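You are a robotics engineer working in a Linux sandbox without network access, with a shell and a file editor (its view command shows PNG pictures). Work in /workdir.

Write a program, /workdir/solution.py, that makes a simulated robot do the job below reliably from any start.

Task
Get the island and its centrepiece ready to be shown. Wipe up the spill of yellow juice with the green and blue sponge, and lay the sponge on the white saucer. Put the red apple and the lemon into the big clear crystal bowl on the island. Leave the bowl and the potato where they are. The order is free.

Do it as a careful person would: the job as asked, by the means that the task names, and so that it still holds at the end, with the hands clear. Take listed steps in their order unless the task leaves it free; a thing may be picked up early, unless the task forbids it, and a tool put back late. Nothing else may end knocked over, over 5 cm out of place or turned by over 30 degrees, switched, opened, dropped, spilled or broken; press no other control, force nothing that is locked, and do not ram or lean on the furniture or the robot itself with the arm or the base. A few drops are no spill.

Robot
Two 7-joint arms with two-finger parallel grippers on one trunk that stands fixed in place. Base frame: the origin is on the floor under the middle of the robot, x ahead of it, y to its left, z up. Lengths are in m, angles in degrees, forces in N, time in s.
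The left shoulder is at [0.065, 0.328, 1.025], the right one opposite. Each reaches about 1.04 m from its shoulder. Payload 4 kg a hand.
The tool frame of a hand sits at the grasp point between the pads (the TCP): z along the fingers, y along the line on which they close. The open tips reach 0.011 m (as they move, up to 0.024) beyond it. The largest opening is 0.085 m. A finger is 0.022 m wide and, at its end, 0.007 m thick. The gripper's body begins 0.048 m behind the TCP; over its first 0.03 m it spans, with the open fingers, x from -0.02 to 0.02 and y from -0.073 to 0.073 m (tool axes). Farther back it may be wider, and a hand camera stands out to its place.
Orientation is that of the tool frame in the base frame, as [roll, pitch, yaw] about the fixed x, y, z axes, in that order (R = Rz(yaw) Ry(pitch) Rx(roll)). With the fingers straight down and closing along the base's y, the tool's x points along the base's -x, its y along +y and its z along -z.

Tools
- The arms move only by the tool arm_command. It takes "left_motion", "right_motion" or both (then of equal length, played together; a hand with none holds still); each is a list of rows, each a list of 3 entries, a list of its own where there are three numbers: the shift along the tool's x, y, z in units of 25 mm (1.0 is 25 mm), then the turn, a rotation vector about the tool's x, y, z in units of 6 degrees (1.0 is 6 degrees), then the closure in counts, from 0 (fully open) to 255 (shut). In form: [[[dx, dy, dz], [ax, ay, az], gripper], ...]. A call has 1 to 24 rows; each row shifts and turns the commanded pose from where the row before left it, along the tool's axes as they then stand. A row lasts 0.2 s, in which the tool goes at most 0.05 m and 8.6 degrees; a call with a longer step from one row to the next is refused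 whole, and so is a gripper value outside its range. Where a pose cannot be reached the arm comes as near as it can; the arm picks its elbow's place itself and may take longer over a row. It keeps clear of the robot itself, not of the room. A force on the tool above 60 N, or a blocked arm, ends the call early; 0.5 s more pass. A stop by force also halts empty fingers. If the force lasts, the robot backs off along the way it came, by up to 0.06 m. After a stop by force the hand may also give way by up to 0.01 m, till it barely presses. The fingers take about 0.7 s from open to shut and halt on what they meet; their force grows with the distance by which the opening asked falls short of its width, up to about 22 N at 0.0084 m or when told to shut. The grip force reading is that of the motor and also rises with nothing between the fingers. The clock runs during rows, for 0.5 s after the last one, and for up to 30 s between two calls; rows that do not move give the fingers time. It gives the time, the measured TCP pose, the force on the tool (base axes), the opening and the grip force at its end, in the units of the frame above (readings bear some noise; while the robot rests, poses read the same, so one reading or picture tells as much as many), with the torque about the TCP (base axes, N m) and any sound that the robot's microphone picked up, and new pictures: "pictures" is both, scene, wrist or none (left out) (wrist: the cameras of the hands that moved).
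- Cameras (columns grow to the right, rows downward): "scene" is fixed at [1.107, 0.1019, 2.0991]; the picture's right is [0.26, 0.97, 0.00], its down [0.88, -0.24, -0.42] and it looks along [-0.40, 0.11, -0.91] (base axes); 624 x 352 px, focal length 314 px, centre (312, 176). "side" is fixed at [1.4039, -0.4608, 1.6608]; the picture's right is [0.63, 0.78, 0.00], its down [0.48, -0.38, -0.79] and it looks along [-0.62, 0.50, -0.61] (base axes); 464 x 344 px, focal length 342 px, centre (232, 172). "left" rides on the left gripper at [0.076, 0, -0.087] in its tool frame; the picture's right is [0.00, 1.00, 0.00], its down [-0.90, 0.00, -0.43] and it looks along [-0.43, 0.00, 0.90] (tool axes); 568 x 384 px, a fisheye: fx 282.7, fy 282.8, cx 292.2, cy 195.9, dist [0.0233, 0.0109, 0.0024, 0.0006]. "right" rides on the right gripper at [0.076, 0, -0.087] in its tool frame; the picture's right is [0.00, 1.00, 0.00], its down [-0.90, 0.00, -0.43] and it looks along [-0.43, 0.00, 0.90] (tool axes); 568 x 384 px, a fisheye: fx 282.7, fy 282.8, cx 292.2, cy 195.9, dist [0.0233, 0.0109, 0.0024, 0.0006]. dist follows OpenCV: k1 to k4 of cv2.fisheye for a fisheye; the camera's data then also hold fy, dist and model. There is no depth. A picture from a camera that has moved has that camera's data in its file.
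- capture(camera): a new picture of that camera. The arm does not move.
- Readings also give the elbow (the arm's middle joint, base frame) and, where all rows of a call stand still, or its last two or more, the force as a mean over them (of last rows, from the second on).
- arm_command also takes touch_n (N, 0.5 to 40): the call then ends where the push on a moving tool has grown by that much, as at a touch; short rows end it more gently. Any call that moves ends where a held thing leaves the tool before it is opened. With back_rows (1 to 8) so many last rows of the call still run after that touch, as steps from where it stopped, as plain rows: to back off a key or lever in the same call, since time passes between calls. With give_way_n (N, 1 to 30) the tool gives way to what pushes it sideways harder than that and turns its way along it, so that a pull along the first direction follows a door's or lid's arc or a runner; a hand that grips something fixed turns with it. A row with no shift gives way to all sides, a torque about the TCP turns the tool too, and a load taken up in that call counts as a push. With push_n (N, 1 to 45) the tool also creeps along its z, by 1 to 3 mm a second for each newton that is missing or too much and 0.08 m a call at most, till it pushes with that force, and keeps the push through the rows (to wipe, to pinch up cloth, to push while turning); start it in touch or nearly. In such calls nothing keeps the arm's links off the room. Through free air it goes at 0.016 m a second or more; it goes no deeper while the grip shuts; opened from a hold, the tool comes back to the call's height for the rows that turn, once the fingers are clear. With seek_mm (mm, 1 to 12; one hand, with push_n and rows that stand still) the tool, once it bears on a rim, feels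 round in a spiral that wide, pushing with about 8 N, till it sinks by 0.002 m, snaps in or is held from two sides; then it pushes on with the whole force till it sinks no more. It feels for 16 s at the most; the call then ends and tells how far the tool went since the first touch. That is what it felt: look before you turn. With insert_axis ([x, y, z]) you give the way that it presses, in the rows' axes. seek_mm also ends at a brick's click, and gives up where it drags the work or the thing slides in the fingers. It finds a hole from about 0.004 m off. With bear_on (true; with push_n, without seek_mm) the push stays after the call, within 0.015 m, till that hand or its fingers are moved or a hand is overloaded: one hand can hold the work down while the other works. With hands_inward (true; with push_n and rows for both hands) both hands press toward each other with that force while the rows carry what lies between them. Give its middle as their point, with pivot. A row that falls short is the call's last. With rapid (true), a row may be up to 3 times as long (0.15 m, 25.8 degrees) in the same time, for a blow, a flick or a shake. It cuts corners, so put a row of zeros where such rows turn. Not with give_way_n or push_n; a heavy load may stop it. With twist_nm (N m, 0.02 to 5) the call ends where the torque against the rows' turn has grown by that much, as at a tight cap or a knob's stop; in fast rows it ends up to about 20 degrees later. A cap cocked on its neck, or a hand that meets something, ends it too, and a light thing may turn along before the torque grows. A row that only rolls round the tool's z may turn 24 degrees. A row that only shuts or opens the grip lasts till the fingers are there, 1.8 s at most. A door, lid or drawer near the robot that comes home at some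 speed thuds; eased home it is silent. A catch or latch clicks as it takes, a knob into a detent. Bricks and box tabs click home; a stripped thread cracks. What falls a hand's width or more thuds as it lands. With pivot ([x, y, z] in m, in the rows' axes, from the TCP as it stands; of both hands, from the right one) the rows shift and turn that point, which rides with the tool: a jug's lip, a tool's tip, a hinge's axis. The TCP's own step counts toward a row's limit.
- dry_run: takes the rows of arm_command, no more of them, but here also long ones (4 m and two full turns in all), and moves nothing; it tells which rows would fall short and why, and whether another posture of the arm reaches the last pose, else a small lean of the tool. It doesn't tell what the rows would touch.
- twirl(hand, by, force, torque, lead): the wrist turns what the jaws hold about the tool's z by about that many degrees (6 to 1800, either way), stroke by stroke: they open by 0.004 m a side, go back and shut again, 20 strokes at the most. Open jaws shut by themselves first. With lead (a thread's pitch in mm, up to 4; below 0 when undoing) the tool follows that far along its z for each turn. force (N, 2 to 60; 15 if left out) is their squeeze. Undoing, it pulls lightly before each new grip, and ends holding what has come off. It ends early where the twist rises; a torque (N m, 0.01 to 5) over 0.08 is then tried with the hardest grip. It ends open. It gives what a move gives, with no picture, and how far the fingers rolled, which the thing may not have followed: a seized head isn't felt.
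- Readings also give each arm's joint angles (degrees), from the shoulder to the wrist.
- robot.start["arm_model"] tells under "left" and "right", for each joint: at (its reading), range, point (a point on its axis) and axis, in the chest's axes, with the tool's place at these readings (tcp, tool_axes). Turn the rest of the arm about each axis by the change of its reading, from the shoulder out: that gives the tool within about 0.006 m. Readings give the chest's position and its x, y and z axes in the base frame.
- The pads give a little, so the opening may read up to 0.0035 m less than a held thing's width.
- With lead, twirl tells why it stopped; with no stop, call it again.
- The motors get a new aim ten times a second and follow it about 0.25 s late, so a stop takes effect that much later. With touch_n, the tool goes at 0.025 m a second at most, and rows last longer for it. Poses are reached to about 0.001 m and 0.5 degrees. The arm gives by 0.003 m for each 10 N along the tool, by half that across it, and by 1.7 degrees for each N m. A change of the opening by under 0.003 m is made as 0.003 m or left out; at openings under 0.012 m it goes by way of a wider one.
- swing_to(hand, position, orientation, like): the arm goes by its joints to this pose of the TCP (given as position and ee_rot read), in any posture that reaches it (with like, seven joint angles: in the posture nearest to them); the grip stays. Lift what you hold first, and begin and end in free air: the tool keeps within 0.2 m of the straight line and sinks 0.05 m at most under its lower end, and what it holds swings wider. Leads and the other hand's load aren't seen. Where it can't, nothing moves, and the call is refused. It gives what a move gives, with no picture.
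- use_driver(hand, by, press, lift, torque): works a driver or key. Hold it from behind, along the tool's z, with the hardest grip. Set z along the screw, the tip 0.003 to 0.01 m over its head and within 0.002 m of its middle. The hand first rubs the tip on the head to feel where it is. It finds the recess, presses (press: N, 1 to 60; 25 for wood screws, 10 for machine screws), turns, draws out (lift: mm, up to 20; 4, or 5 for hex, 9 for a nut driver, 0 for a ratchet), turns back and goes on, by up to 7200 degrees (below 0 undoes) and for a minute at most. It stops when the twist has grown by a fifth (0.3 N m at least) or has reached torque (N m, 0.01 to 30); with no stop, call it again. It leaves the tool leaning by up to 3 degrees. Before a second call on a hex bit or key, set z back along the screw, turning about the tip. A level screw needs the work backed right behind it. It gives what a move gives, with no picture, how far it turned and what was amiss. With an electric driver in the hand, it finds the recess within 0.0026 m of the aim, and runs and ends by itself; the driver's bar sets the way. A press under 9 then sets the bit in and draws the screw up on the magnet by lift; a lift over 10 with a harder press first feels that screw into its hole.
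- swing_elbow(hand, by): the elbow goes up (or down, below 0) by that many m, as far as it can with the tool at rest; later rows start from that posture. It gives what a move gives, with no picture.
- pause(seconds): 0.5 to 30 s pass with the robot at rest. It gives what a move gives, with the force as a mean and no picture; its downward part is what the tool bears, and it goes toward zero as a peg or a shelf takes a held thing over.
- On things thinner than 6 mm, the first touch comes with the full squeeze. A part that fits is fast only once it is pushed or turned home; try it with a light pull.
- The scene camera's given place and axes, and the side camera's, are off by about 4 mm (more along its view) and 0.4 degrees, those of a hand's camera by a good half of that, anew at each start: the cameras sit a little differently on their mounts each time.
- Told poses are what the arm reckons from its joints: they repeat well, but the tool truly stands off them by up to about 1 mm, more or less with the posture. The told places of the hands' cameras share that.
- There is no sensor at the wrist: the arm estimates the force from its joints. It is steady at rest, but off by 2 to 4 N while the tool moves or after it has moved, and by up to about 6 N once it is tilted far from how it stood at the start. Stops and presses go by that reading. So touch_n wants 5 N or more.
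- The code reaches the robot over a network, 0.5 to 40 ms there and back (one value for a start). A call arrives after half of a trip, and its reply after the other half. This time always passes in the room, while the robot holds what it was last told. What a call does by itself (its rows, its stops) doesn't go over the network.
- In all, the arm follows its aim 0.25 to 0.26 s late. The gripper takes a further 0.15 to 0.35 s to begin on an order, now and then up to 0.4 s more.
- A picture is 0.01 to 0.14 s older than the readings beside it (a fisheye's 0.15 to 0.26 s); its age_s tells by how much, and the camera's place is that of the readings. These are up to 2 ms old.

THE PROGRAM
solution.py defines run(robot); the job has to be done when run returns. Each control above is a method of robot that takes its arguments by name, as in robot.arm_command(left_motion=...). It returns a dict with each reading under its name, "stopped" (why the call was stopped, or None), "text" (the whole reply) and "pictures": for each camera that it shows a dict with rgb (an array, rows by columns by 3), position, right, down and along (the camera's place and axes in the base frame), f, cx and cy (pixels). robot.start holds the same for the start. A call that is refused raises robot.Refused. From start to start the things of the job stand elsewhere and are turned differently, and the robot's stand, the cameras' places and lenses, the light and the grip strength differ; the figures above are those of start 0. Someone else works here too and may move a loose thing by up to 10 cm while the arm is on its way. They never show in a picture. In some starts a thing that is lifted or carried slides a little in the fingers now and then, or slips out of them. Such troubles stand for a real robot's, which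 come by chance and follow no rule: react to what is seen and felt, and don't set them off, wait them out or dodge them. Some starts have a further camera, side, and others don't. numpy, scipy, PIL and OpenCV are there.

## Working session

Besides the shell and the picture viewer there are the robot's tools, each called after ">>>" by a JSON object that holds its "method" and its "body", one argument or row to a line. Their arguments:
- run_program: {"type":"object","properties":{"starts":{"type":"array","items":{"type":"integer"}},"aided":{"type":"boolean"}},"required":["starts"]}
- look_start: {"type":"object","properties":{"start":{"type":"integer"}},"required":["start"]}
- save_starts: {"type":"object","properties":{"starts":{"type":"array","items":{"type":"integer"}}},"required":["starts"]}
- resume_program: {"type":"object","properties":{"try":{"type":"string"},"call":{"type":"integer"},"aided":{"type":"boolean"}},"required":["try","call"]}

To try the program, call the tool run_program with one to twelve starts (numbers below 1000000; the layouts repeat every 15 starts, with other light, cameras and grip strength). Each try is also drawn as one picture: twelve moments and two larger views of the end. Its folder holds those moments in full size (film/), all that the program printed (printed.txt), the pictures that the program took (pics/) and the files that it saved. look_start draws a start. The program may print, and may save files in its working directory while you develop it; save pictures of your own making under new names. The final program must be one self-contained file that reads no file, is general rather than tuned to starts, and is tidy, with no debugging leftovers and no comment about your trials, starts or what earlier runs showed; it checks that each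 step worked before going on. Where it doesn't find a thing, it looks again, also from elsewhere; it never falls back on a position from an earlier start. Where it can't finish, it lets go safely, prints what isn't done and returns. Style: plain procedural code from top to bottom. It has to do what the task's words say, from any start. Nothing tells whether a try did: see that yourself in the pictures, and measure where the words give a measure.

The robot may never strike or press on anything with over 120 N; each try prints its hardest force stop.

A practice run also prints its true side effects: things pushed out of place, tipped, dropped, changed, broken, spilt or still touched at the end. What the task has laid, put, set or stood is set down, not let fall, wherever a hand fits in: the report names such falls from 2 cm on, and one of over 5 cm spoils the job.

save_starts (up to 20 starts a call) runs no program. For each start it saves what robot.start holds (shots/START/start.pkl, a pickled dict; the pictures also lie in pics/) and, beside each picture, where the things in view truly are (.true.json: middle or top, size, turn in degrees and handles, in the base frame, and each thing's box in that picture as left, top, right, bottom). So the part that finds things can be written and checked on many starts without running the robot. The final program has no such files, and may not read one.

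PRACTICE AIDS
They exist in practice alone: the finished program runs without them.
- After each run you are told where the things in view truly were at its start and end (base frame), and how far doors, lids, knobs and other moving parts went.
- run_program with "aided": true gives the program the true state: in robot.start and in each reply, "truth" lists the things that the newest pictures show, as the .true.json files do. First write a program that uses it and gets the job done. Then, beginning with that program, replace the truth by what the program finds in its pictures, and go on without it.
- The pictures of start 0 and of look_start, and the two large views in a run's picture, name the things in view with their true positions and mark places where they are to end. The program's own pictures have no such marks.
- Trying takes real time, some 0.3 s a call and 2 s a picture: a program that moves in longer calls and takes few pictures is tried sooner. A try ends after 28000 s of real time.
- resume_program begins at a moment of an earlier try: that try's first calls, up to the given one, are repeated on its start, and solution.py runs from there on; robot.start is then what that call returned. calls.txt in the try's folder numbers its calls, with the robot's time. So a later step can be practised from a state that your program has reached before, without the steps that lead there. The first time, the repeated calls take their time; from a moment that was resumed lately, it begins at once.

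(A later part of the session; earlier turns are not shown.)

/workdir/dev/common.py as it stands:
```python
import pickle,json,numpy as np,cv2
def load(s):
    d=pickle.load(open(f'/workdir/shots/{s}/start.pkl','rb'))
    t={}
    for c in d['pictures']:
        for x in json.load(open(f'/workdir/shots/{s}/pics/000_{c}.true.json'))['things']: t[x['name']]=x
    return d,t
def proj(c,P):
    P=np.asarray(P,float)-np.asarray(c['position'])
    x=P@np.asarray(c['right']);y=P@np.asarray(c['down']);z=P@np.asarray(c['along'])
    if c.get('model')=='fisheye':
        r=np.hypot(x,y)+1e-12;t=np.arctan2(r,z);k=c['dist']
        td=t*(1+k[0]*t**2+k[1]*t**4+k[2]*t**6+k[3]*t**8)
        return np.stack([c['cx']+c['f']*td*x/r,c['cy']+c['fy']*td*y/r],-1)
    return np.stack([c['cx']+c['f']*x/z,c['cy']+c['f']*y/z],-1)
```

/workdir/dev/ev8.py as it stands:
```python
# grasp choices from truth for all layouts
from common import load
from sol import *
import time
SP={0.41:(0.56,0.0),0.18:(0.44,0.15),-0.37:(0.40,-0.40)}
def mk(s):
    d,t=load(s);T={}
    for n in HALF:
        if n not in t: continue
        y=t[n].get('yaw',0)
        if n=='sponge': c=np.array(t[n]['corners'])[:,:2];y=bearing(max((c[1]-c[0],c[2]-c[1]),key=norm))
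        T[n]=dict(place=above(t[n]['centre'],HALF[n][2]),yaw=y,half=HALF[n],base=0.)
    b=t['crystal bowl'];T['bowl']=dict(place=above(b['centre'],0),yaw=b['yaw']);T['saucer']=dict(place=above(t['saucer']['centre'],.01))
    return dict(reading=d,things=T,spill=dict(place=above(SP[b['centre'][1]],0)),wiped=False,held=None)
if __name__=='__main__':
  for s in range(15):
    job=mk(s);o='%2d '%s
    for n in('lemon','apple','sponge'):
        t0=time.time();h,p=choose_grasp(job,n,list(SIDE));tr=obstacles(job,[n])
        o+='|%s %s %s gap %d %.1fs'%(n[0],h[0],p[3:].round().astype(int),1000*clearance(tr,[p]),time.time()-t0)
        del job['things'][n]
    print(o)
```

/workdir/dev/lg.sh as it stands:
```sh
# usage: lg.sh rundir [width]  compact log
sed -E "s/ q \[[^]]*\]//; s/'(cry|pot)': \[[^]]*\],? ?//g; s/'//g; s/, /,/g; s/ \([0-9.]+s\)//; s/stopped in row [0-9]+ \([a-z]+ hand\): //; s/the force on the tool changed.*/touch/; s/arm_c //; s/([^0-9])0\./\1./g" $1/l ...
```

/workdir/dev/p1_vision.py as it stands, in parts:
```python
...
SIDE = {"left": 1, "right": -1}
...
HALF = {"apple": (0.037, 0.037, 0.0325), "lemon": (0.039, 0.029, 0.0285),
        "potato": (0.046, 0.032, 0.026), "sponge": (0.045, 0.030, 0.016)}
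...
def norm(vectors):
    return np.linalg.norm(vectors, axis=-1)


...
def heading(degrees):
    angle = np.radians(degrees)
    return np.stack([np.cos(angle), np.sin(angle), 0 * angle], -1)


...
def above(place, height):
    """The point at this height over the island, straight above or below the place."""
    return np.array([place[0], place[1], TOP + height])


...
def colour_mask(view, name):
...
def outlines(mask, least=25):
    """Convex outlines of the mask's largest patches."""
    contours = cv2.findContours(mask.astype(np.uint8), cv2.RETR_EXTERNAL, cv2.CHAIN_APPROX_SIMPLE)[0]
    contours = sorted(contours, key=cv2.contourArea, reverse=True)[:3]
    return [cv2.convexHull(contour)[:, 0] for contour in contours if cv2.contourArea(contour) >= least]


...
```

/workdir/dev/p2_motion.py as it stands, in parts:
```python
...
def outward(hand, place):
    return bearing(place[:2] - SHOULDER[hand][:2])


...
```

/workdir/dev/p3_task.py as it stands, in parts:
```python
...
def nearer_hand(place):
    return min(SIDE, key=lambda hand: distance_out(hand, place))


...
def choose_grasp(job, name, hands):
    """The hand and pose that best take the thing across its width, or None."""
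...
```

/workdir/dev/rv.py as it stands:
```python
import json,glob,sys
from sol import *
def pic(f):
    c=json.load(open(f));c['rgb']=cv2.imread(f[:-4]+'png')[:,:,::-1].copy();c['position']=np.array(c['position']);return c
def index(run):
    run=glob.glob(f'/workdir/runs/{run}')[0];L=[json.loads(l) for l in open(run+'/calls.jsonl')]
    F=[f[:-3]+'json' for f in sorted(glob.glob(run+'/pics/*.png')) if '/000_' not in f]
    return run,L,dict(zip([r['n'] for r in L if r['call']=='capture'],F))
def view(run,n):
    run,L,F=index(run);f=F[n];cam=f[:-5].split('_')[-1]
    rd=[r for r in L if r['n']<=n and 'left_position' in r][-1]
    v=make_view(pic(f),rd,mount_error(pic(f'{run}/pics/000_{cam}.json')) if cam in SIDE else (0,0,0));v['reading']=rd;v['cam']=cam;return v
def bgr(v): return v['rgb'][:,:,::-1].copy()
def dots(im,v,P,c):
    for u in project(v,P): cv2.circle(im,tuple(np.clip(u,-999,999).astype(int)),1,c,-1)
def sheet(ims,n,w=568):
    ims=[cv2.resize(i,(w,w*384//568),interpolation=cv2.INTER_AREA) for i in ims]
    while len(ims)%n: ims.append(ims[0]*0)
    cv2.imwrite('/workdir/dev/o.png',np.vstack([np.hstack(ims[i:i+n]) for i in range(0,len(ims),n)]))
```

View /workdir/start0/pics/000_scene.png

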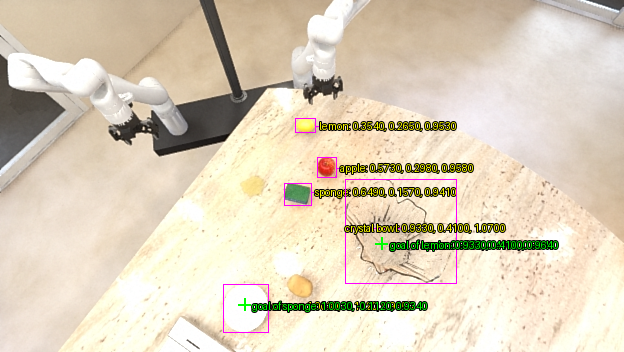

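>>> {"method": "run_program", "body": {
  "starts": [29,17,9,22,19,34,100,101],
  "aided": true
}}

```text
start 29: the program ran to its end; ended at 189 s after 76 calls; force stops 0; side effects: none; picture: runs/011_start29/film.png
truly, at the start (base frame, m): sponge middle [0.271, -0.506, 0.941]; saucer middle [0.23, -0.709, 0.935], turned 92.0 degrees; apple middle [0.51, -0.084, 0.958], turned 119.0 degrees; crystal bowl middle [0.95, -0.37, 1.07], turned 169.0 degrees; lemon middle [0.234, -0.199, 0.953], turned 107.0 degrees; potato middle [0.527, -0.64, 0.951], turned -180.0 degrees
truly, at the end (base frame, m): sponge middle [0.233, -0.714, 0.952]; saucer middle [0.23, -0.709, 0.935], turned 91.0 degrees; apple middle [0.956, -0.325, 1.004], turned 70.0 degrees; crystal bowl middle [0.95, -0.37, 1.07], turned 169.0 degrees; lemon middle [0.99, -0.385, 0.991], turned 3.0 degrees
The island is ready.
4 cams L A w S

start 17: the program ran to its end; ended at 187 s after 77 calls; force stops 0; side effects: none; picture: runs/011_start17/film.png
truly, at the start (base frame, m): sponge middle [0.3, 0.223, 0.941]; saucer middle [0.399, -0.068, 0.935], turned -78.0 degrees; apple middle [0.456, 0.511, 0.958], turned 158.0 degrees; crystal bowl middle [1.0, 0.18, 1.07], turned 169.0 degrees; lemon middle [0.351, 0.401, 0.953], turned -113.0 degrees; potato middle [0.567, -0.09, 0.951], turned -180.0 degrees
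truly, at the end (base frame, m): sponge middle [0.398, -0.067, 0.952]; saucer middle [0.399, -0.068, 0.935], turned -78.0 degrees; apple middle [0.981, 0.142, 0.997], turned 67.0 degrees; crystal bowl middle [1.0, 0.18, 1.07], turned 169.0 degrees; lemon middle [1.042, 0.183, 0.989], turned 145.0 degrees
The island is ready.
4 cams L A w S

start 9: the program ran to its end; ended at 203 s after 78 calls; force stops 0; side effects: none; picture: runs/011_start9/film.png
truly, at the start (base frame, m): sponge middle [0.857, -0.049, 0.941]; saucer middle [1.007, -0.153, 0.935], turned 102.0 degrees; apple middle [0.298, 0.161, 0.958], turned 92.0 degrees; crystal bowl middle [0.933, 0.41, 1.07], turned -146.0 degrees; lemon middle [0.577, 0.378, 0.953], turned 95.0 degrees
truly, at the end (base frame, m): sponge middle [1.01, -0.151, 0.952]; saucer middle [1.007, -0.153, 0.935], turned 102.0 degrees; apple middle [0.896, 0.417, 0.999], turned 126.0 degrees; crystal bowl middle [0.933, 0.41, 1.07], turned -146.0 degrees; lemon middle [0.97, 0.428, 0.99], turned -153.0 degrees
The island is ready.
4 cams L A w S

start 22: the program ran to its end; ended at 208 s after 86 calls; force stops 0; side effects: none; picture: runs/011_start22/film.png
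truly, at the start (base frame, m): sponge middle [0.441, -0.109, 0.941]; saucer middle [0.674, -0.287, 0.935], turned -29.0 degrees; apple middle [0.642, 0.28, 0.958], turned 4.0 degrees; crystal bowl middle [1.0, 0.18, 1.07], turned 169.0 degrees; lemon middle [0.416, 0.323, 0.953], turned -149.0 degrees
truly, at the end (base frame, m): sponge middle [0.673, -0.288, 0.952]; saucer middle [0.674, -0.287, 0.935], turned -29.0 degrees; apple middle [0.98, 0.168, 0.996], turned 132.0 degrees; crystal bowl middle [1.0, 0.18, 1.07], turned 169.0 degrees; lemon middle [1.042, 0.2, 0.99], turned 154.0 degrees
The island is ready.
4 cams L A w S

start 19: the program ran to its end; ended at 178 s after 75 calls; force stops 0; side effects: none; picture: runs/011_start19/film.png
truly, at the start (base frame, m): sponge middle [0.259, -0.345, 0.941]; saucer middle [0.225, -0.817, 0.935], turned -91.0 degrees; apple middle [0.233, -0.203, 0.958], turned -155.0 degrees; crystal bowl middle [0.95, -0.37, 1.07], turned 169.0 degrees; lemon middle [0.431, -0.171, 0.953], turned 53.0 degrees; potato middle [0.533, -0.64, 0.951], turned -180.0 degrees
truly, at the end (base frame, m): sponge middle [0.227, -0.814, 0.952]; saucer middle [0.225, -0.817, 0.935], turned -91.0 degrees; apple middle [0.924, -0.382, 0.997], turned -97.0 degrees; crystal bowl middle [0.95, -0.37, 1.07], turned 169.0 degrees; lemon middle [0.993, -0.373, 0.991], turned -12.0 degrees
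The island is ready.
4 cams L A w S

start 34: the program ran to its end; ended at 180 s after 75 calls; force stops 0; side effects: none; picture: runs/011_start34/film.png
truly, at the start (base frame, m): sponge middle [0.259, -0.345, 0.941]; saucer middle [0.225, -0.817, 0.935], turned -91.0 degrees; apple middle [0.233, -0.203, 0.958], turned -155.0 degrees; crystal bowl middle [0.95, -0.37, 1.07], turned 169.0 degrees; lemon middle [0.431, -0.171, 0.953], turned 53.0 degrees; potato middle [0.533, -0.64, 0.951], turned -180.0 degrees
truly, at the end (base frame, m): sponge middle [0.224, -0.813, 0.952]; saucer middle [0.225, -0.817, 0.935], turned -91.0 degrees; apple middle [0.95, -0.326, 1.003], turned 127.0 degrees; crystal bowl middle [0.95, -0.37, 1.07], turned 169.0 degrees; lemon middle [0.99, -0.383, 0.991], turned -2.0 degrees
The island is ready.
4 cams L A w S

start 100: the program ran to its end; ended at 178 s after 73 calls; force stops 0; side effects: none; picture: runs/011_start100/film.png
truly, at the start (base frame, m): sponge middle [0.34, -0.608, 0.941]; saucer middle [0.383, -0.833, 0.935], turned 64.0 degrees; apple middle [0.392, -0.169, 0.958], turned -96.0 degrees; crystal bowl middle [0.95, -0.37, 1.07], turned 169.0 degrees; lemon middle [0.477, -0.288, 0.953], turned -163.0 degrees
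truly, at the end (base frame, m): sponge middle [0.382, -0.83, 0.952]; saucer middle [0.383, -0.833, 0.935], turned 64.0 degrees; apple middle [0.924, -0.401, 0.996], turned -109.0 degrees; crystal bowl middle [0.95, -0.37, 1.07], turned 169.0 degrees; lemon middle [0.994, -0.372, 0.991], turned 164.0 degrees
The island is ready.
4 cams L A w S

start 101: the program ran to its end; ended at 194 s after 78 calls; force stops 0; side effects: none; picture: runs/011_start101/film.png
truly, at the start (base frame, m): sponge middle [0.318, -0.063, 0.941]; saucer middle [0.459, -0.287, 0.935], turned 82.0 degrees; apple middle [0.331, 0.184, 0.958], turned -89.0 degrees; crystal bowl middle [1.0, 0.18, 1.07], turned 169.0 degrees; lemon middle [0.508, 0.535, 0.953], turned 38.0 degrees; potato middle [0.527, -0.09, 0.951], turned -180.0 degrees
truly, at the end (base frame, m): sponge middle [0.454, -0.288, 0.952]; saucer middle [0.459, -0.287, 0.935], turned 82.0 degrees; apple middle [0.986, 0.14, 0.999], turned -119.0 degrees; crystal bowl middle [1.0, 0.18, 1.07], turned 169.0 degrees; lemon middle [1.041, 0.175, 0.99], turned -48.0 degrees
The island is ready.
4 cams L A w S
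```

```bash
cd /workdir; grep -h "swing" runs/011*/log.txt | grep -v "#[12] " | cut -c1-200; grep -h -A1 "^find_bowl" runs/011_start22/log.txt | cut -c1-200;  sh dev/lg.sh runs/011_start22 | sed -n 1,30p
```

```text
  #58 swing r n0 g  t150.8 [0.356, -0.033, 1.105] [45.0, -0.0, -0.0] F [-0.6, -1.1, -0.1] w 0.0448 5.6 q [44, 15, -2, 78, 0, 87, 0] 
  #56 swing l n0 g  t141.7 [0.279, 0.232, 1.105] [-24.0, 0.0, 0.0] F [-1.8, 1.9, 1.2] w 0.0459 4.9 q [22, -10, -1, 105, 0, 86, 1] 
  #67 swing r n0 g  t165.0 [0.357, -0.033, 1.105] [45.0, 0.0, -0.0] F [1.5, -0.6, -0.2] w 0.0455 5.0 q [44, 15, -2, 79, 0, 87, 0] 
find_bowl [] -> {'place': [1.0069, 0.1666, 0.925], 'yaw': 169.2735, 'score': 0.4276, 'doubt': 0.0072} (2.6s)
    sight ['bowl'] -> {'place': [1.0069, 0.1666, 0.925], 'yaw': 169.2735, 'score': 0.4276, 'doubt': 0.0072} (2.6s)
--
find_bowl [] -> {'place': [1.0072, 0.1667, 0.925], 'yaw': 169.3259, 'score': 0.7019, 'doubt': 0.0072} (2.3s)
  #19 capture left {'spo': [0.441, -0.109, 0.941], 'sau': [0.674, -0.287, 0.935], 'app': [0.642, 0.28, 0.958], 'cry': [1.0, 0.18, 1.07], 'lem': [0.744, 0.211, 1.234], 'pot': [0.746, -0.09, 0.951]}
--
find_bowl [] -> {'place': [1.0073, 0.1667, 0.925], 'yaw': 169.2974, 'score': 0.7009, 'doubt': 0.0072} (2.3s)
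  #42 capture left {'spo': [0.441, -0.109, 0.941], 'sau': [0.674, -0.287, 0.935], 'app': [0.736, 0.222, 1.234], 'cry': [1.0, 0.18, 1.07], 'lem': [1.043, 0.198, 0.991], 'pot': [0.746, -0.09, 0.951]}
--
find_bowl [] -> {'place': [1.007, 0.1667, 0.925], 'yaw': 169.3284, 'score': 0.4255, 'doubt': 0.0072} (2.7s)
    sight ['bowl'] -> {'place': [1.007, 0.1667, 0.925], 'yaw': 169.3284, 'score': 0.4255, 'doubt': 0.0072} (2.7s)
  #1 swing l n0 g  t8.7 [.126,.704,1.15] [80.0,.0,-.0] F [-.2,-1.6,-1.3] w .0851 .1 
  #2 swing r n0 g  t16.8 [.126,-.704,1.15] [-80.0,.0,.0] F [2.0,-.5,-.1] w .0851 .1 
  #3 capture scene {spo: [.441,-.109,.941],sau: [.674,-.287,.935],app: [.642,.28,.958],lem: [.416,.323,.953]}
  #4 capture side {spo: [.441,-.109,.941],sau: [.674,-.287,.935],app: [.642,.28,.958],lem: [.416,.323,.953]}
find_bowl [] -> {place: [1.0069,.1666,.925],yaw: 169.2735,score: .4276,doubt: .0072}
    sight [bowl] -> {place: [1.0069,.1666,.925],yaw: 169.2735,score: .4276,doubt: .0072}
    sight [saucer] -> {place: [.684,-.304,.935],doubt: .009}
    sight [lemon] -> {place: [.4265,.3024,.9535],yaw: 27.5899,doubt: .008,base: .0}
    sight [apple] -> {place: [.6516,.2617,.9575],yaw: 50.8889,doubt: .0085,base: .0}
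    sight [sponge] -> {place: [.4499,-.1277,.941],yaw: 128.9801,doubt: .0107,base: .0}
find_spill [] -> {place: [.4489,.1428,.925],points: arr(431,2)}
survey [] -> None
choose_grasp [lemon] -> [left,[.4265,.3024,.9555,27.5899,.0,.0]]
  #5 l n21 g0  t25.8 [.427,.303,1.054] [28.0,.0,-.0] F [.5,-1.3,.3] w .0851 .0 
  #6 capture left {spo: [.441,-.109,.941],sau: [.674,-.287,.935],app: [.642,.28,.958],lem: [.416,.323,.953]}
    sight [sponge] -> {place: [.4395,-.1055,.941],yaw: 127.8565,doubt: .0153,base: .0}
    sight [lemon] -> {place: [.4148,.3225,.9535],yaw: 30.6061,doubt: .0027,base: .0}
choose_grasp [lemon] -> [left,[.4148,.3225,.9555,30.6061,.0,.0]]
  #7 l n6 g0  t27.9 [.415,.322,1.056] [31.0,.0,.0] F [1.3,-2.7,.1] w .0851 .1 
  #8 capture left {spo: [.441,-.109,.941],sau: [.674,-.287,.935],app: [.642,.28,.958],lem: [.416,.323,.953]}
    sight [sponge] -> {place: [.4403,-.1069,.941],yaw: 127.0898,doubt: .017,base: .0}
    sight [lemon] -> {place: [.4145,.3225,.9535],yaw: 33.094,doubt: .0028,base: .0}
choose_grasp [lemon] -> [left,[.4145,.3225,.9555,33.094,.0,.0]]
  #9 l n6 g0 T t31.3 [.414,.323,1.005] [33.0,.0,-.0] F [-.9,-1.1,1.2] w .0851 .0 
  #10 capture left {spo: [.441,-.109,.941],sau: [.674,-.287,.935],app: [.642,.28,.958],lem: [.416,.323,.953]}
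    sight [lemon] -> {place: [.4151,.3227,.9535],yaw: 33.8476,doubt: .0028,base: .0}
choose_grasp [lemon] -> [left,[.4151,.3227,.9555,33.8476,.0,.0]]
  #11 l n6 g0 T t34.6 [.416,.322,.956] [34.0,-.0,-.0] F [-1.3,.1,1.3] w .0851 .1 
  #12 capture left {spo: [.441,-.109,.941],sau: [.674,-.287,.935],app: [.642,.28,.958],lem: [.416,.323,.953]}
    sight [lemon] -> {place: [.4166,.3234,.9535],yaw: 31.4001,doubt: .0029,base: .0}
```

>>> {"method": "run_program", "body": {
  "starts": [102,103,104,105,106,107,108,109,110,111,112,113]
}}

```text
start 102: the program ran to its end; ended at 181 s after 75 calls; force stops 0; side effects: none; picture: runs/012_start102/film.png
truly, at the start (base frame, m): sponge middle [0.607, -0.446, 0.941]; saucer middle [0.396, -0.787, 0.935], turned -80.0 degrees; apple middle [0.415, -0.097, 0.958], turned 104.0 degrees; crystal bowl middle [0.95, -0.37, 1.07], turned 169.0 degrees; lemon middle [0.598, -0.17, 0.953], turned -166.0 degrees
truly, at the end (base frame, m): sponge middle [0.394, -0.784, 0.952]; saucer middle [0.396, -0.787, 0.935], turned -80.0 degrees; apple middle [0.962, -0.328, 1.001], turned 27.0 degrees; crystal bowl middle [0.95, -0.37, 1.07], turned 169.0 degrees; lemon middle [0.99, -0.39, 0.99], turned -175.0 degrees
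The island is ready.
4 cams L A w S

start 103: the program ran to its end; ended at 203 s after 81 calls; force stops 0; side effects: none; picture: runs/012_start103/film.png
truly, at the start (base frame, m): sponge middle [0.484, -0.158, 0.941]; saucer middle [0.766, -0.422, 0.935], turned 35.0 degrees; apple middle [0.418, 0.107, 0.958], turned 32.0 degrees; crystal bowl middle [0.933, 0.41, 1.07], turned -146.0 degrees; lemon middle [0.287, 0.129, 0.953], turned -58.0 degrees
truly, at the end (base frame, m): sponge middle [0.767, -0.424, 0.952]; saucer middle [0.766, -0.422, 0.935], turned 35.0 degrees; apple middle [0.894, 0.42, 1.004], turned 91.0 degrees; crystal bowl middle [0.933, 0.41, 1.07], turned -146.0 degrees; lemon middle [0.971, 0.423, 0.991], turned 18.0 degrees
The island is ready.
4 cams L A w S

start 104: the program ran to its end; ended at 243 s after 102 calls; force stops 0; side effects: none; picture: runs/012_start104/film.png
truly, at the start (base frame, m): sponge middle [0.271, -0.506, 0.941]; saucer middle [0.23, -0.709, 0.935], turned 92.0 degrees; apple middle [0.51, -0.084, 0.958], turned 119.0 degrees; crystal bowl middle [0.95, -0.37, 1.07], turned 169.0 degrees; lemon middle [0.234, -0.199, 0.953], turned 107.0 degrees; potato middle [0.527, -0.64, 0.951], turned -180.0 degrees
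truly, at the end (base frame, m): sponge middle [0.231, -0.706, 0.952]; saucer middle [0.23, -0.709, 0.935], turned 91.0 degrees; apple middle [0.932, -0.398, 0.997], turned 79.0 degrees; crystal bowl middle [0.95, -0.37, 1.07], turned 169.0 degrees; lemon middle [0.976, -0.336, 0.988], turned 177.0 degrees
The island is ready.
4 cams L! L A w S

start 105: the program ran to its end; ended at 194 s after 77 calls; force stops 0; side effects: none; picture: runs/012_start105/film.png
truly, at the start (base frame, m): sponge middle [0.649, 0.157, 0.941]; saucer middle [1.003, -0.112, 0.935], turned 72.0 degrees; apple middle [0.573, 0.298, 0.958], turned -90.0 degrees; crystal bowl middle [0.933, 0.41, 1.07], turned -146.0 degrees; lemon middle [0.354, 0.265, 0.953], turned 66.0 degrees
truly, at the end (base frame, m): sponge middle [1.002, -0.114, 0.952]; saucer middle [1.003, -0.112, 0.935], turned 72.0 degrees; apple middle [0.909, 0.401, 0.999], turned -65.0 degrees; crystal bowl middle [0.934, 0.41, 1.07], turned -146.0 degrees; lemon middle [0.97, 0.428, 0.991], turned 18.0 degrees
The island is ready.
4 cams L A w S

start 106: the program ran to its end; ended at 200 s after 81 calls; force stops 0; side effects: none; picture: runs/012_start106/film.png
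truly, at the start (base frame, m): sponge middle [0.289, 0.139, 0.941]; saucer middle [0.303, -0.172, 0.935], turned -16.0 degrees; apple middle [0.424, 0.46, 0.958], turned 157.0 degrees; crystal bowl middle [1.0, 0.18, 1.07], turned 169.0 degrees; lemon middle [0.524, 0.399, 0.953], turned -93.0 degrees; potato middle [0.578, -0.09, 0.951], turned -180.0 degrees
truly, at the end (base frame, m): sponge middle [0.301, -0.174, 0.952]; saucer middle [0.303, -0.172, 0.935], turned -16.0 degrees; apple middle [0.977, 0.18, 0.999], turned -36.0 degrees; crystal bowl middle [1.0, 0.18, 1.07], turned 169.0 degrees; lemon middle [1.044, 0.197, 0.99], turned 123.0 degrees
The island is ready.
4 cams L A w S

start 107: the program ran to its end; ended at 188 s after 76 calls; force stops 0; side effects: none; picture: runs/012_start107/film.png
truly, at the start (base frame, m): sponge middle [0.3, 0.223, 0.941]; saucer middle [0.399, -0.068, 0.935], turned -78.0 degrees; apple middle [0.456, 0.511, 0.958], turned 158.0 degrees; crystal bowl middle [1.0, 0.18, 1.07], turned 169.0 degrees; lemon middle [0.351, 0.401, 0.953], turned -113.0 degrees; potato middle [0.567, -0.09, 0.951], turned -180.0 degrees
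truly, at the end (base frame, m): sponge middle [0.398, -0.066, 0.952]; saucer middle [0.399, -0.068, 0.935], turned -78.0 degrees; apple middle [0.978, 0.174, 1.0], turned 32.0 degrees; crystal bowl middle [1.0, 0.18, 1.07], turned 169.0 degrees; lemon middle [1.044, 0.193, 0.99], turned 115.0 degrees
The island is ready.
4 cams L A w S

start 108: the program ran to its end; ended at 186 s after 74 calls; force stops 0; side effects: none; picture: runs/012_start108/film.png
truly, at the start (base frame, m): sponge middle [0.501, -0.518, 0.941]; saucer middle [0.325, -0.739, 0.935], turned -162.0 degrees; apple middle [0.267, -0.195, 0.958], turned -64.0 degrees; crystal bowl middle [0.95, -0.37, 1.07], turned 169.0 degrees; lemon middle [0.574, -0.046, 0.953], turned -138.0 degrees; potato middle [0.563, -0.64, 0.951], turned -180.0 degrees
truly, at the end (base frame, m): sponge middle [0.322, -0.735, 0.952]; saucer middle [0.325, -0.739, 0.935], turned -162.0 degrees; apple middle [0.953, -0.33, 0.994], turned -144.0 degrees; crystal bowl middle [0.95, -0.37, 1.07], turned 169.0 degrees; lemon middle [0.991, -0.387, 0.99], turned 179.0 degrees
The island is ready.
4 cams L A w S

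start 109: the program ran to its end; ended at 180 s after 75 calls; force stops 0; side effects: none; picture: runs/012_start109/film.png
truly, at the start (base frame, m): sponge middle [0.259, -0.345, 0.941]; saucer middle [0.225, -0.817, 0.935], turned -91.0 degrees; apple middle [0.233, -0.203, 0.958], turned -155.0 degrees; crystal bowl middle [0.95, -0.37, 1.07], turned 169.0 degrees; lemon middle [0.431, -0.171, 0.953], turned 53.0 degrees; potato middle [0.533, -0.64, 0.951], turned -180.0 degrees
truly, at the end (base frame, m): sponge middle [0.224, -0.813, 0.952]; saucer middle [0.225, -0.817, 0.935], turned -91.0 degrees; apple middle [0.938, -0.412, 1.002], turned -170.0 degrees; crystal bowl middle [0.95, -0.37, 1.07], turned 169.0 degrees; lemon middle [0.992, -0.37, 0.99], turned -22.0 degrees
The island is ready.
4 cams L A w S

start 110: the program ran to its end; ended at 203 s after 81 calls; force stops 0; side effects: none; picture: runs/012_start110/film.png
truly, at the start (base frame, m): sponge middle [0.491, -0.107, 0.941]; saucer middle [0.82, -0.346, 0.935], turned 71.0 degrees; apple middle [0.416, 0.033, 0.958], turned -72.0 degrees; crystal bowl middle [0.933, 0.41, 1.07], turned -146.0 degrees; lemon middle [0.478, 0.165, 0.953], turned -32.0 degrees
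truly, at the end (base frame, m): sponge middle [0.818, -0.348, 0.952]; saucer middle [0.82, -0.346, 0.935], turned 71.0 degrees; apple middle [0.897, 0.426, 0.999], turned -73.0 degrees; crystal bowl middle [0.933, 0.41, 1.07], turned -146.0 degrees; lemon middle [0.972, 0.425, 0.992], turned 27.0 degrees
The island is ready.
4 cams L A w S

start 111: the program ran to its end; ended at 183 s after 75 calls; force stops 0; side effects: none; picture: runs/012_start111/film.png
truly, at the start (base frame, m): sponge middle [0.533, -0.08, 0.941]; saucer middle [0.366, -0.168, 0.935], turned 11.0 degrees; apple middle [0.566, 0.495, 0.958], turned 170.0 degrees; crystal bowl middle [1.0, 0.18, 1.07], turned 169.0 degrees; lemon middle [0.595, 0.314, 0.953], turned 104.0 degrees; potato middle [0.65, -0.147, 0.951], turned -180.0 degrees
truly, at the end (base frame, m): sponge middle [0.366, -0.169, 0.952]; saucer middle [0.366, -0.168, 0.935], turned 11.0 degrees; apple middle [0.976, 0.183, 1.0], turned -39.0 degrees; crystal bowl middle [1.0, 0.18, 1.07], turned 169.0 degrees; lemon middle [1.045, 0.198, 0.99], turned 122.0 degrees
The island is ready.
4 cams L A w S

start 112: the program ran to its end; ended at 200 s after 81 calls; force stops 0; side effects: none; picture: runs/012_start112/film.png
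truly, at the start (base frame, m): sponge middle [0.441, -0.109, 0.941]; saucer middle [0.674, -0.287, 0.935], turned -29.0 degrees; apple middle [0.642, 0.28, 0.958], turned 4.0 degrees; crystal bowl middle [1.0, 0.18, 1.07], turned 169.0 degrees; lemon middle [0.416, 0.323, 0.953], turned -149.0 degrees
truly, at the end (base frame, m): sponge middle [0.67, -0.288, 0.952]; saucer middle [0.674, -0.287, 0.935], turned -29.0 degrees; apple middle [1.0, 0.142, 0.996], turned 95.0 degrees; crystal bowl middle [1.0, 0.18, 1.07], turned 169.0 degrees; lemon middle [1.044, 0.197, 0.99], turned 138.0 degrees
The island is ready.
4 cams L A w S

start 113: the program ran to its end; ended at 194 s after 76 calls; force stops 0; side effects: none; picture: runs/012_start113/film.png
truly, at the start (base frame, m): sponge middle [0.388, -0.694, 0.941]; saucer middle [0.729, -0.8, 0.935], turned 161.0 degrees; apple middle [0.424, -0.232, 0.958], turned 129.0 degrees; crystal bowl middle [0.95, -0.37, 1.07], turned 169.0 degrees; lemon middle [0.381, -0.052, 0.953], turned -108.0 degrees
truly, at the end (base frame, m): sponge middle [0.732, -0.8, 0.952]; saucer middle [0.729, -0.8, 0.935], turned 160.0 degrees; apple middle [0.958, -0.332, 0.994], turned 69.0 degrees; crystal bowl middle [0.95, -0.37, 1.07], turned 169.0 degrees; lemon middle [0.988, -0.392, 0.99], turned -176.0 degrees
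The island is ready.
4 cams L A w S
```

```bash
cd /workdir; sh dev/lg.sh runs/012_start104 170| sed -n 25,100p
```

```text
  #11 capture right 
    sight [lemon] -> {place: [.2349,-.1984,.9535],yaw: 110.1012,doubt: .0027,base: .0}
choose_grasp [lemon] -> [right,[.2349,-.1984,.9555,-69.8988,.0,.0]]
  #12 r n6 g0 T t35.8 [.235,-.198,.955] [-70.0,.0,-.0] F [.7,.1,.0] w .0853 .1 
  #13 capture right 
    sight [lemon] -> {place: [.2349,-.1996,.9535],yaw: 108.8096,doubt: .003,base: .0}
reach_round [lemon,right] -> True
  #14 r n2 g87  t37.6 [.235,-.198,.955] [-70.0,.0,-.0] F [.6,.3,-.3] w .0567 2.0 
  #15 r n2 g97  t38.9 [.235,-.198,.956] [-70.0,.0,-.0] F [.5,-.1,.3] w .0548 10.2 
close_on [lemon,right] -> True
  #16 r n6 g97  t40.7 [.235,-.198,1.016] [-70.0,.0,-.0] F [.4,.7,-2.1] w .0548 10.6 
pick_up [lemon] -> True
  #17 r n20 g97  t45.2 [.252,-.186,1.104] [37.0,.0,-.0] F [1.1,1.3,-1.9] w .0548 10.7 
  #18 swing r n0 g  t47.9 [.252,-.186,1.105] [37.0,-.0,.0] F [-.1,1.0,-.8] w .0548 10.2 
  #19 r n24 g97  t52.9 [.669,-.365,1.233] [-3.0,-.0,55.0] F [.0,.8,.6] w .0524 .1 STOP the held thing left the tool; the commanded pose is now the measured one
put_in_bowl [] -> False
handle [lemon] -> False
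  #20 r n24 g97  t58.2 [.126,-.704,1.149] [-80.0,-.0,.0] F [-.1,.2,-1.0] w .0524 .1 
  #21 r n2 g97  t59.1 [.126,-.704,1.15] [-80.0,-.0,.0] F [-.1,.2,-1.0] w .0524 .0 
  #22 capture scene 
  #23 capture side 
find_bowl [] -> {place: [.938,-.3813,.925],yaw: 168.9209,score: .4046,doubt: .0076}
    sight [bowl] -> {place: [.938,-.3813,.925],yaw: 168.9209,score: .4046,doubt: .0076}
    sight [saucer] -> {place: [.228,-.716,.935],doubt: .0228}
    sight [lemon] -> {place: [.8055,-.3493,.9535],yaw: 132.6887,doubt: .01,base: .0}
    sight [apple] -> {place: [.498,-.0956,.9575],yaw: 99.416,doubt: .0111,base: .0}
    sight [sponge] -> {place: [.2512,-.5191,.941],yaw: 95.1493,doubt: .0122,base: .0}
survey [] -> None
choose_grasp [lemon] -> [right,[.8045,-.3479,.9545,-62.3113,12.0,60.0]]
  #24 r n2 g0  t64.7 [.126,-.704,1.15] [-80.0,-.0,.0] F [-.1,.1,-1.1] w .0853 .0 
  #25 r n7 g0  t66.6 [.133,-.744,1.105] [-80.0,.0,-.0] F [-.2,1.5,-.2] w .0853 .1 
  #26 swing r n0 g  t70.0 [.133,-.744,1.105] [-80.0,.0,-.0] F [.4,.4,-.6] w .0853 .0 
  #27 r n24 g0  t76.0 [.671,-.303,1.051] [-62.0,12.0,60.0] F [1.9,.1,-.7] w .0853 .1 
  #28 r n5 g0  t78.3 [.77,-.298,1.052] [-62.0,12.0,60.0] F [2.1,-.9,.7] w .0853 .1 
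  #29 capture right 
    sight [lemon] -> {place: [.806,-.3483,.9535],yaw: 113.5748,doubt: .0028,base: .0}
choose_grasp [lemon] -> [right,[.8052,-.3468,.9545,-66.4252,12.0,60.0]]
  #30 r n6 g0 T t81.9 [.79,-.321,1.005] [-66.0,12.0,60.0] F [1.7,1.1,-.4] w .0853 .0 
  #31 capture right 
    sight [lemon] -> {place: [.8063,-.3485,.9535],yaw: 114.5527,doubt: .0023,base: .0}
choose_grasp [lemon] -> [right,[.8054,-.3471,.9545,-65.4473,12.0,60.0]]
  #32 r n6 g0 T t85.4 [.806,-.347,.954] [-65.0,12.0,60.0] F [.9,.6,.1] w .0853 .2 
  #33 capture right 
    sight [lemon] -> {place: [.8061,-.3487,.9535],yaw: 113.5687,doubt: .0022,base: .0}
reach_round [lemon,right] -> True
  #34 r n2 g87  t87.1 [.806,-.347,.954] [-65.0,12.0,60.0] F [.8,.5,-.1] w .0564 .3 
  #35 r n2 g97  t88.5 [.806,-.347,.954] [-65.0,12.0,60.0] F [.5,.9,.3] w .0537 5.5 
  #36 r n2 g107  t89.7 [.805,-.347,.955] [-65.0,12.0,60.0] F [.5,1.1,.3] w .0524 14.8 
close_on [lemon,right] -> True
  #37 r n6 g107  t91.4 [.787,-.317,1.014] [-65.0,12.0,60.0] F [2.1,-.1,-2.2] w .0524 15.1 
pick_up [lemon] -> True
  #38 r n21 g107  t96.9 [.668,-.366,1.234] [-3.0,.0,55.0] F [.6,.8,-.2] w .0524 14.6 
  #39 capture scene 
find_bowl [] -> {place: [.9379,-.3816,.925],yaw: 169.1214,score: .6771,doubt: .0076}
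  #40 capture right 
    bowl now {place: [.9522,-.3677,.925],yaw: 169.4161,score: .3898,doubt: .0053}
lowest_pose [] -> [.983,-.3697,.9958,-3.5171,1.3565,44.2694]
  #41 r n15 g107  t104.2 [.937,-.356,1.236] [-3.0,1.0,55.0] F [.2,.9,-1.3] w .0524 14.4 
  #42 capture right 
    bowl now {place: [.9522,-.3681,.925],yaw: 169.2544,score: .2302,doubt: .0037}
lowest_pose [] -> [.9829,-.3702,.9958,-3.671,1.3566,44.2586]
  #43 r n2 g107  t106.2 [.937,-.356,1.236] [-3.0,1.0,56.0] F [-.5,.5,-1.2] w .0524 14.1 
  #44 r n24 g107 T t116.8 [.982,-.371,.995] [-4.0,1.0,44.0] F [.1,-.6,-.5] w .0524 14.2 
  #45 r n2 g48  t118.5 [.982,-.371,.996] [-4.0,1.0,44.0] F [-.2,.1,.0] w .0691 .1 
  #46 r n24 g48  t123.8 [.938,-.355,1.235] [-3.0,1.0,56.0] F [.2,-.5,.6] w .0691 .3 
  #47 capture right 
    sight [lemon] -> {place: [.9734,-.3687,.9885],yaw: 177.743,doubt: .0021,base: .035}
  #48 r n10 g48  t126.8 [.668,-.365,1.236] [-4.0,-.0,55.0] F [.3,.2,-1.2] w .0691 .0 
put_in_bowl [] -> True
handle [lemon] -> True
choose_grasp [apple] -> [right,[.498,-.0956,.9595,24.416,.0,.0]]
  #49 r n2 g0  t129.0 [.668,-.365,1.236] [-4.0,-.0,55.0] F [.4,.1,-1.2] w .0853 .0 
  #50 r n12 g0  t132.7 [.478,-.354,1.105] [-3.0,-.0,-.0] F [.9,.4,-.5] w .0853 .0 
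  #51 swing r n0 g  t135.8 [.479,-.354,1.104] [-3.0,-.0,-.0] F [-.2,-.6,-1.4] w .0853 .1 
  #52 r n14 g0  t139.1 [.497,-.095,1.06] [25.0,.0,.0] F [.3,.2,-1.6] w .0853 .1 
  #53 capture right 
```

View /workdir/runs/012_start104/film.png

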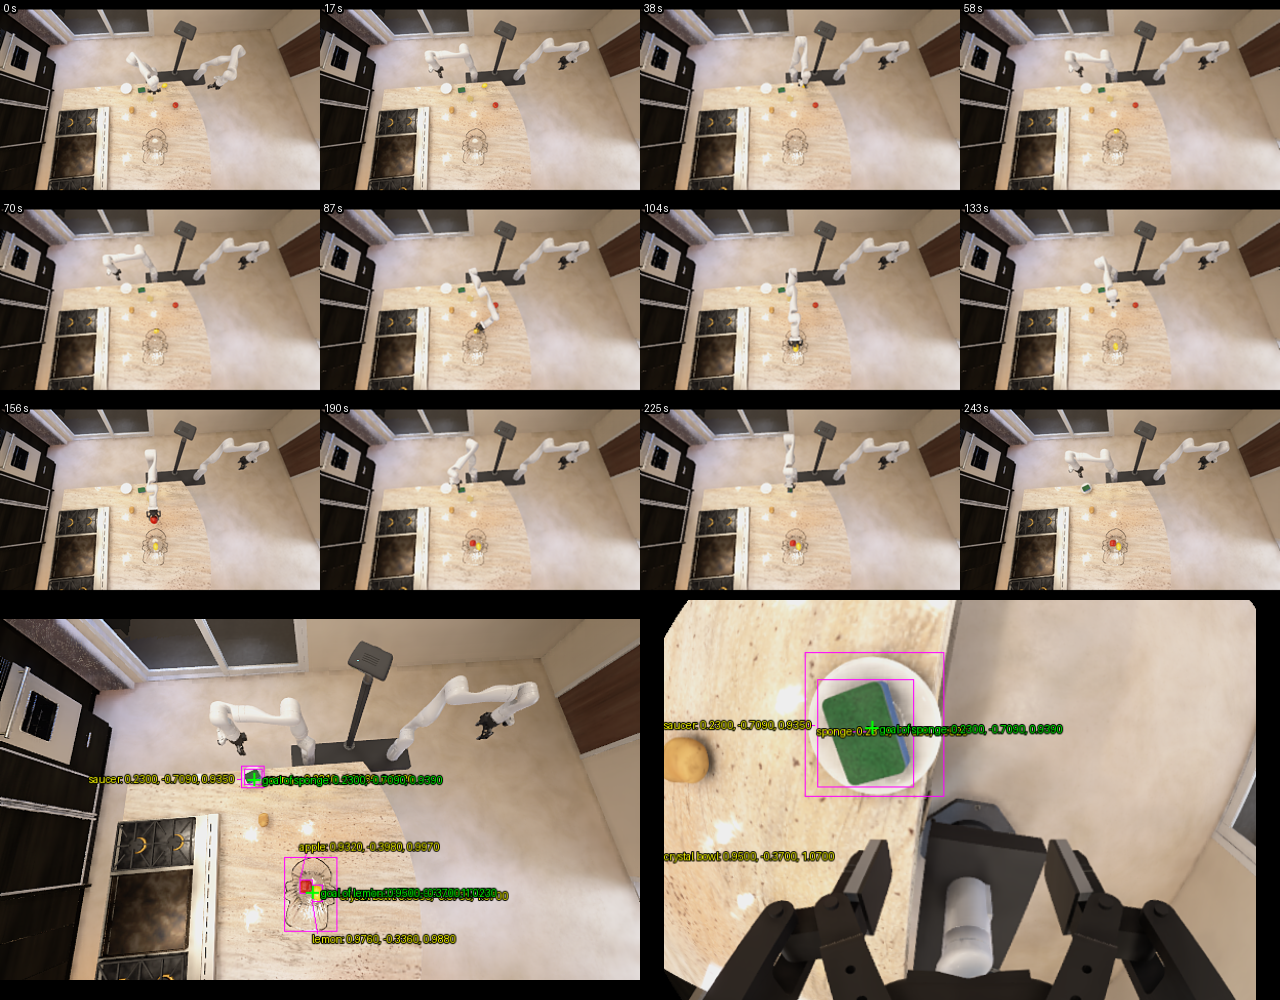

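```bash
cd /workdir/dev
python - <<'EOF'
import glob,re,numpy as np
for f in sorted(glob.glob('/workdir/runs/01*/log.txt')):
    last={};o=[];picked=set()
    for l in open(f):
        m=re.match(r"    sight \['(\w+)'\] -> \{'place': (\[.*?\]).*'doubt': ([\d.]+)",l)
        if m and m[1] not in picked:
            p=np.array(eval(m[2]))
            if m[1] in last and np.linalg.norm(p-last[m[1]])>.028: o.append((m[1],int(1000*np.linalg.norm(p-last[m[1]])),m[3]))
            last[m[1]]=p
        m=re.match(r"close_on \['(\w+)'",l)
        if m: picked.add(m[1])
        if 'STOP' in l and 'force on the tool' not in l: o.append(l[l.index('STOP'):][:40])
    if o: print(f.split('/')[3],o)
EOF
cat > ev9.py <<'EOF'
# where round the bowl can a dropped fruit still be taken
from ev8 import *
def one(a):
    s,n=a;job=mk(s);b=job['things']['bowl'];b['doubt']=.0075;h=nearer_hand(b['place']);out=['%d %s'%a]
    for r in(.11,.13,.15,.18,.22):
        o='%.2f '%r
        for ang in range(-120,121,20):
            k=0
            for y in((0,45,90,135) if n=='lemon' else (0,)):
                job['things']={'bowl':b,n:dict(place=above(b['place']-r*heading(outward(h,b['place'])+ang),HALF[n][2]),yaw=y,half=HALF[n],base=0.)}
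                k+=choose_grasp(job,n,list(SIDE)) is not None
            o+='%d '%k
        out.append(o)
    return out
if __name__=='__main__':
    from multiprocessing import Pool
    R=Pool(2).map(one,[(s,n) for n in('lemon','apple') for s in(0,1,3)])
    for g in(R[:3],R[3:]):
        for row in zip(*g): print(''.join(x.ljust(36) for x in row))
EOF
time python ev9.py
```

```text
010_start13 [('potato', 245, '0.0072'), ('potato', 245, '0.0075')]
010_start14 [('potato', 254, '0.0157'), ('potato', 252, '0.0084')]
010_start7 ['STOP stopped in row 2 (left hand): the h']
011_start101 ['STOP stopped in row 2 (left hand): the h']
011_start19 [('sponge', 29, '0.015'), ('sponge', 29, '0.0051')]
011_start22 [('potato', 28, '0.0077')]
011_start29 [('potato', 526, '0.0193'), ('potato', 518, '0.0137')]
011_start34 [('sponge', 29, '0.005')]
012_start104 ['STOP stopped in row 24 (right hand): the', ('potato', 446, '0.0169'), ('potato', 432, '0.0128')]
0 lemon                             1 lemon                             3 lemon                             
0.11 0 0 2 2 3 4 3 0 0 0 0 0 0      0.11 0 0 0 2 3 2 0 2 3 2 2 0 0      0.11 0 0 1 2 3 0 0 3 3 2 2 0 0      
0.13 0 0 2 2 4 4 4 3 3 3 1 1 0      0.13 0 0 2 2 3 3 0 4 4 3 2 0 0      0.13 0 0 2 3 3 4 3 3 3 2 2 0 0      
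0.15 0 2 2 3 4 4 4 4 3 3 2 2 0      0.15 0 0 2 2 3 4 4 4 4 4 2 0 0      0.15 0 2 2 3 3 4 4 4 4 3 2 2 0      
0.18 0 2 3 3 4 4 4 4 4 3 2 2 0      0.18 0 0 2 3 4 4 4 4 4 4 4 2 0      0.18 0 2 2 4 4 4 4 4 4 3 3 2 0      
0.22 0 3 3 4 4 4 4 4 4 4 3 3 0      0.22 0 0 3 3 4 4 4 4 4 4 4 2 0      0.22 0 3 3 4 4 4 4 4 4 4 3 3 0      
0 apple                             1 apple                             3 apple                             
0.11 0 0 1 1 1 1 1 0 0 0 0 0 0      0.11 0 0 0 1 1 1 0 1 1 1 1 0 0      0.11 0 0 1 1 1 0 0 1 1 1 1 0 0      
0.13 0 0 1 1 1 1 1 1 1 1 1 1 0      0.13 0 0 1 1 1 1 0 1 1 1 1 0 0      0.13 0 0 1 1 1 1 1 1 1 1 1 0 0      
0.15 0 1 1 1 1 1 1 1 1 1 1 0 0      0.15 0 0 1 1 1 1 1 1 1 1 1 0 0      0.15 0 1 1 1 1 1 1 1 1 1 1 1 0      
0.18 0 1 1 1 1 1 1 1 1 1 1 1 0      0.18 0 0 1 1 1 1 1 1 1 1 1 1 0      0.18 0 1 1 1 1 1 1 1 1 1 1 1 0      
0.22 0 1 1 1 1 1 1 1 1 1 1 1 0      0.22 0 0 1 1 1 1 1 1 1 1 1 1 0      0.22 0 1 1 1 1 1 1 1 1 1 1 1 0      
real	0m38.881s
user	1m11.184s
sys	0m0.228s
```

```bash
cd /workdir/dev; cat > ev10.py <<'EOF'
# false potato sightings
from rv import *
import re
ims=[]
for f in sorted(sum([glob.glob('/workdir/runs/%s/log.txt'%a) for a in sys.argv[1:]],[])):
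    first=None
    for l in open(f):
        m=re.match(r'  #(\d+) capture',l)
        if m: cap=int(m[1])
        m=re.match(r"    sight \['potato'\] -> \{'place': (\[.*?\]).*'doubt': ([\d.]+)",l)
        if m:
            p=np.array(eval(m[1]))
            if first is None: first=p
            if norm(p-first)>.04:
                run=f.split('/')[3];print(run,cap,p,m[2]);v=view(run,cap);im=bgr(v)
                cv2.polylines(im,outlines(colour_mask(v,'potato')),True,(255,0,0));ims.append(im)
if ims: sheet(ims[:6],2)
EOF
python ev10.py '011*' '012*'
```

```text
011_start29 7 [ 0.2357 -0.1984  0.951 ] 0.0193
011_start29 9 [ 0.2355 -0.2012  0.951 ] 0.0146
011_start29 11 [ 0.2348 -0.2031  0.951 ] 0.0051
012_start104 33 [ 0.8239 -0.3338  0.951 ] 0.0169
```

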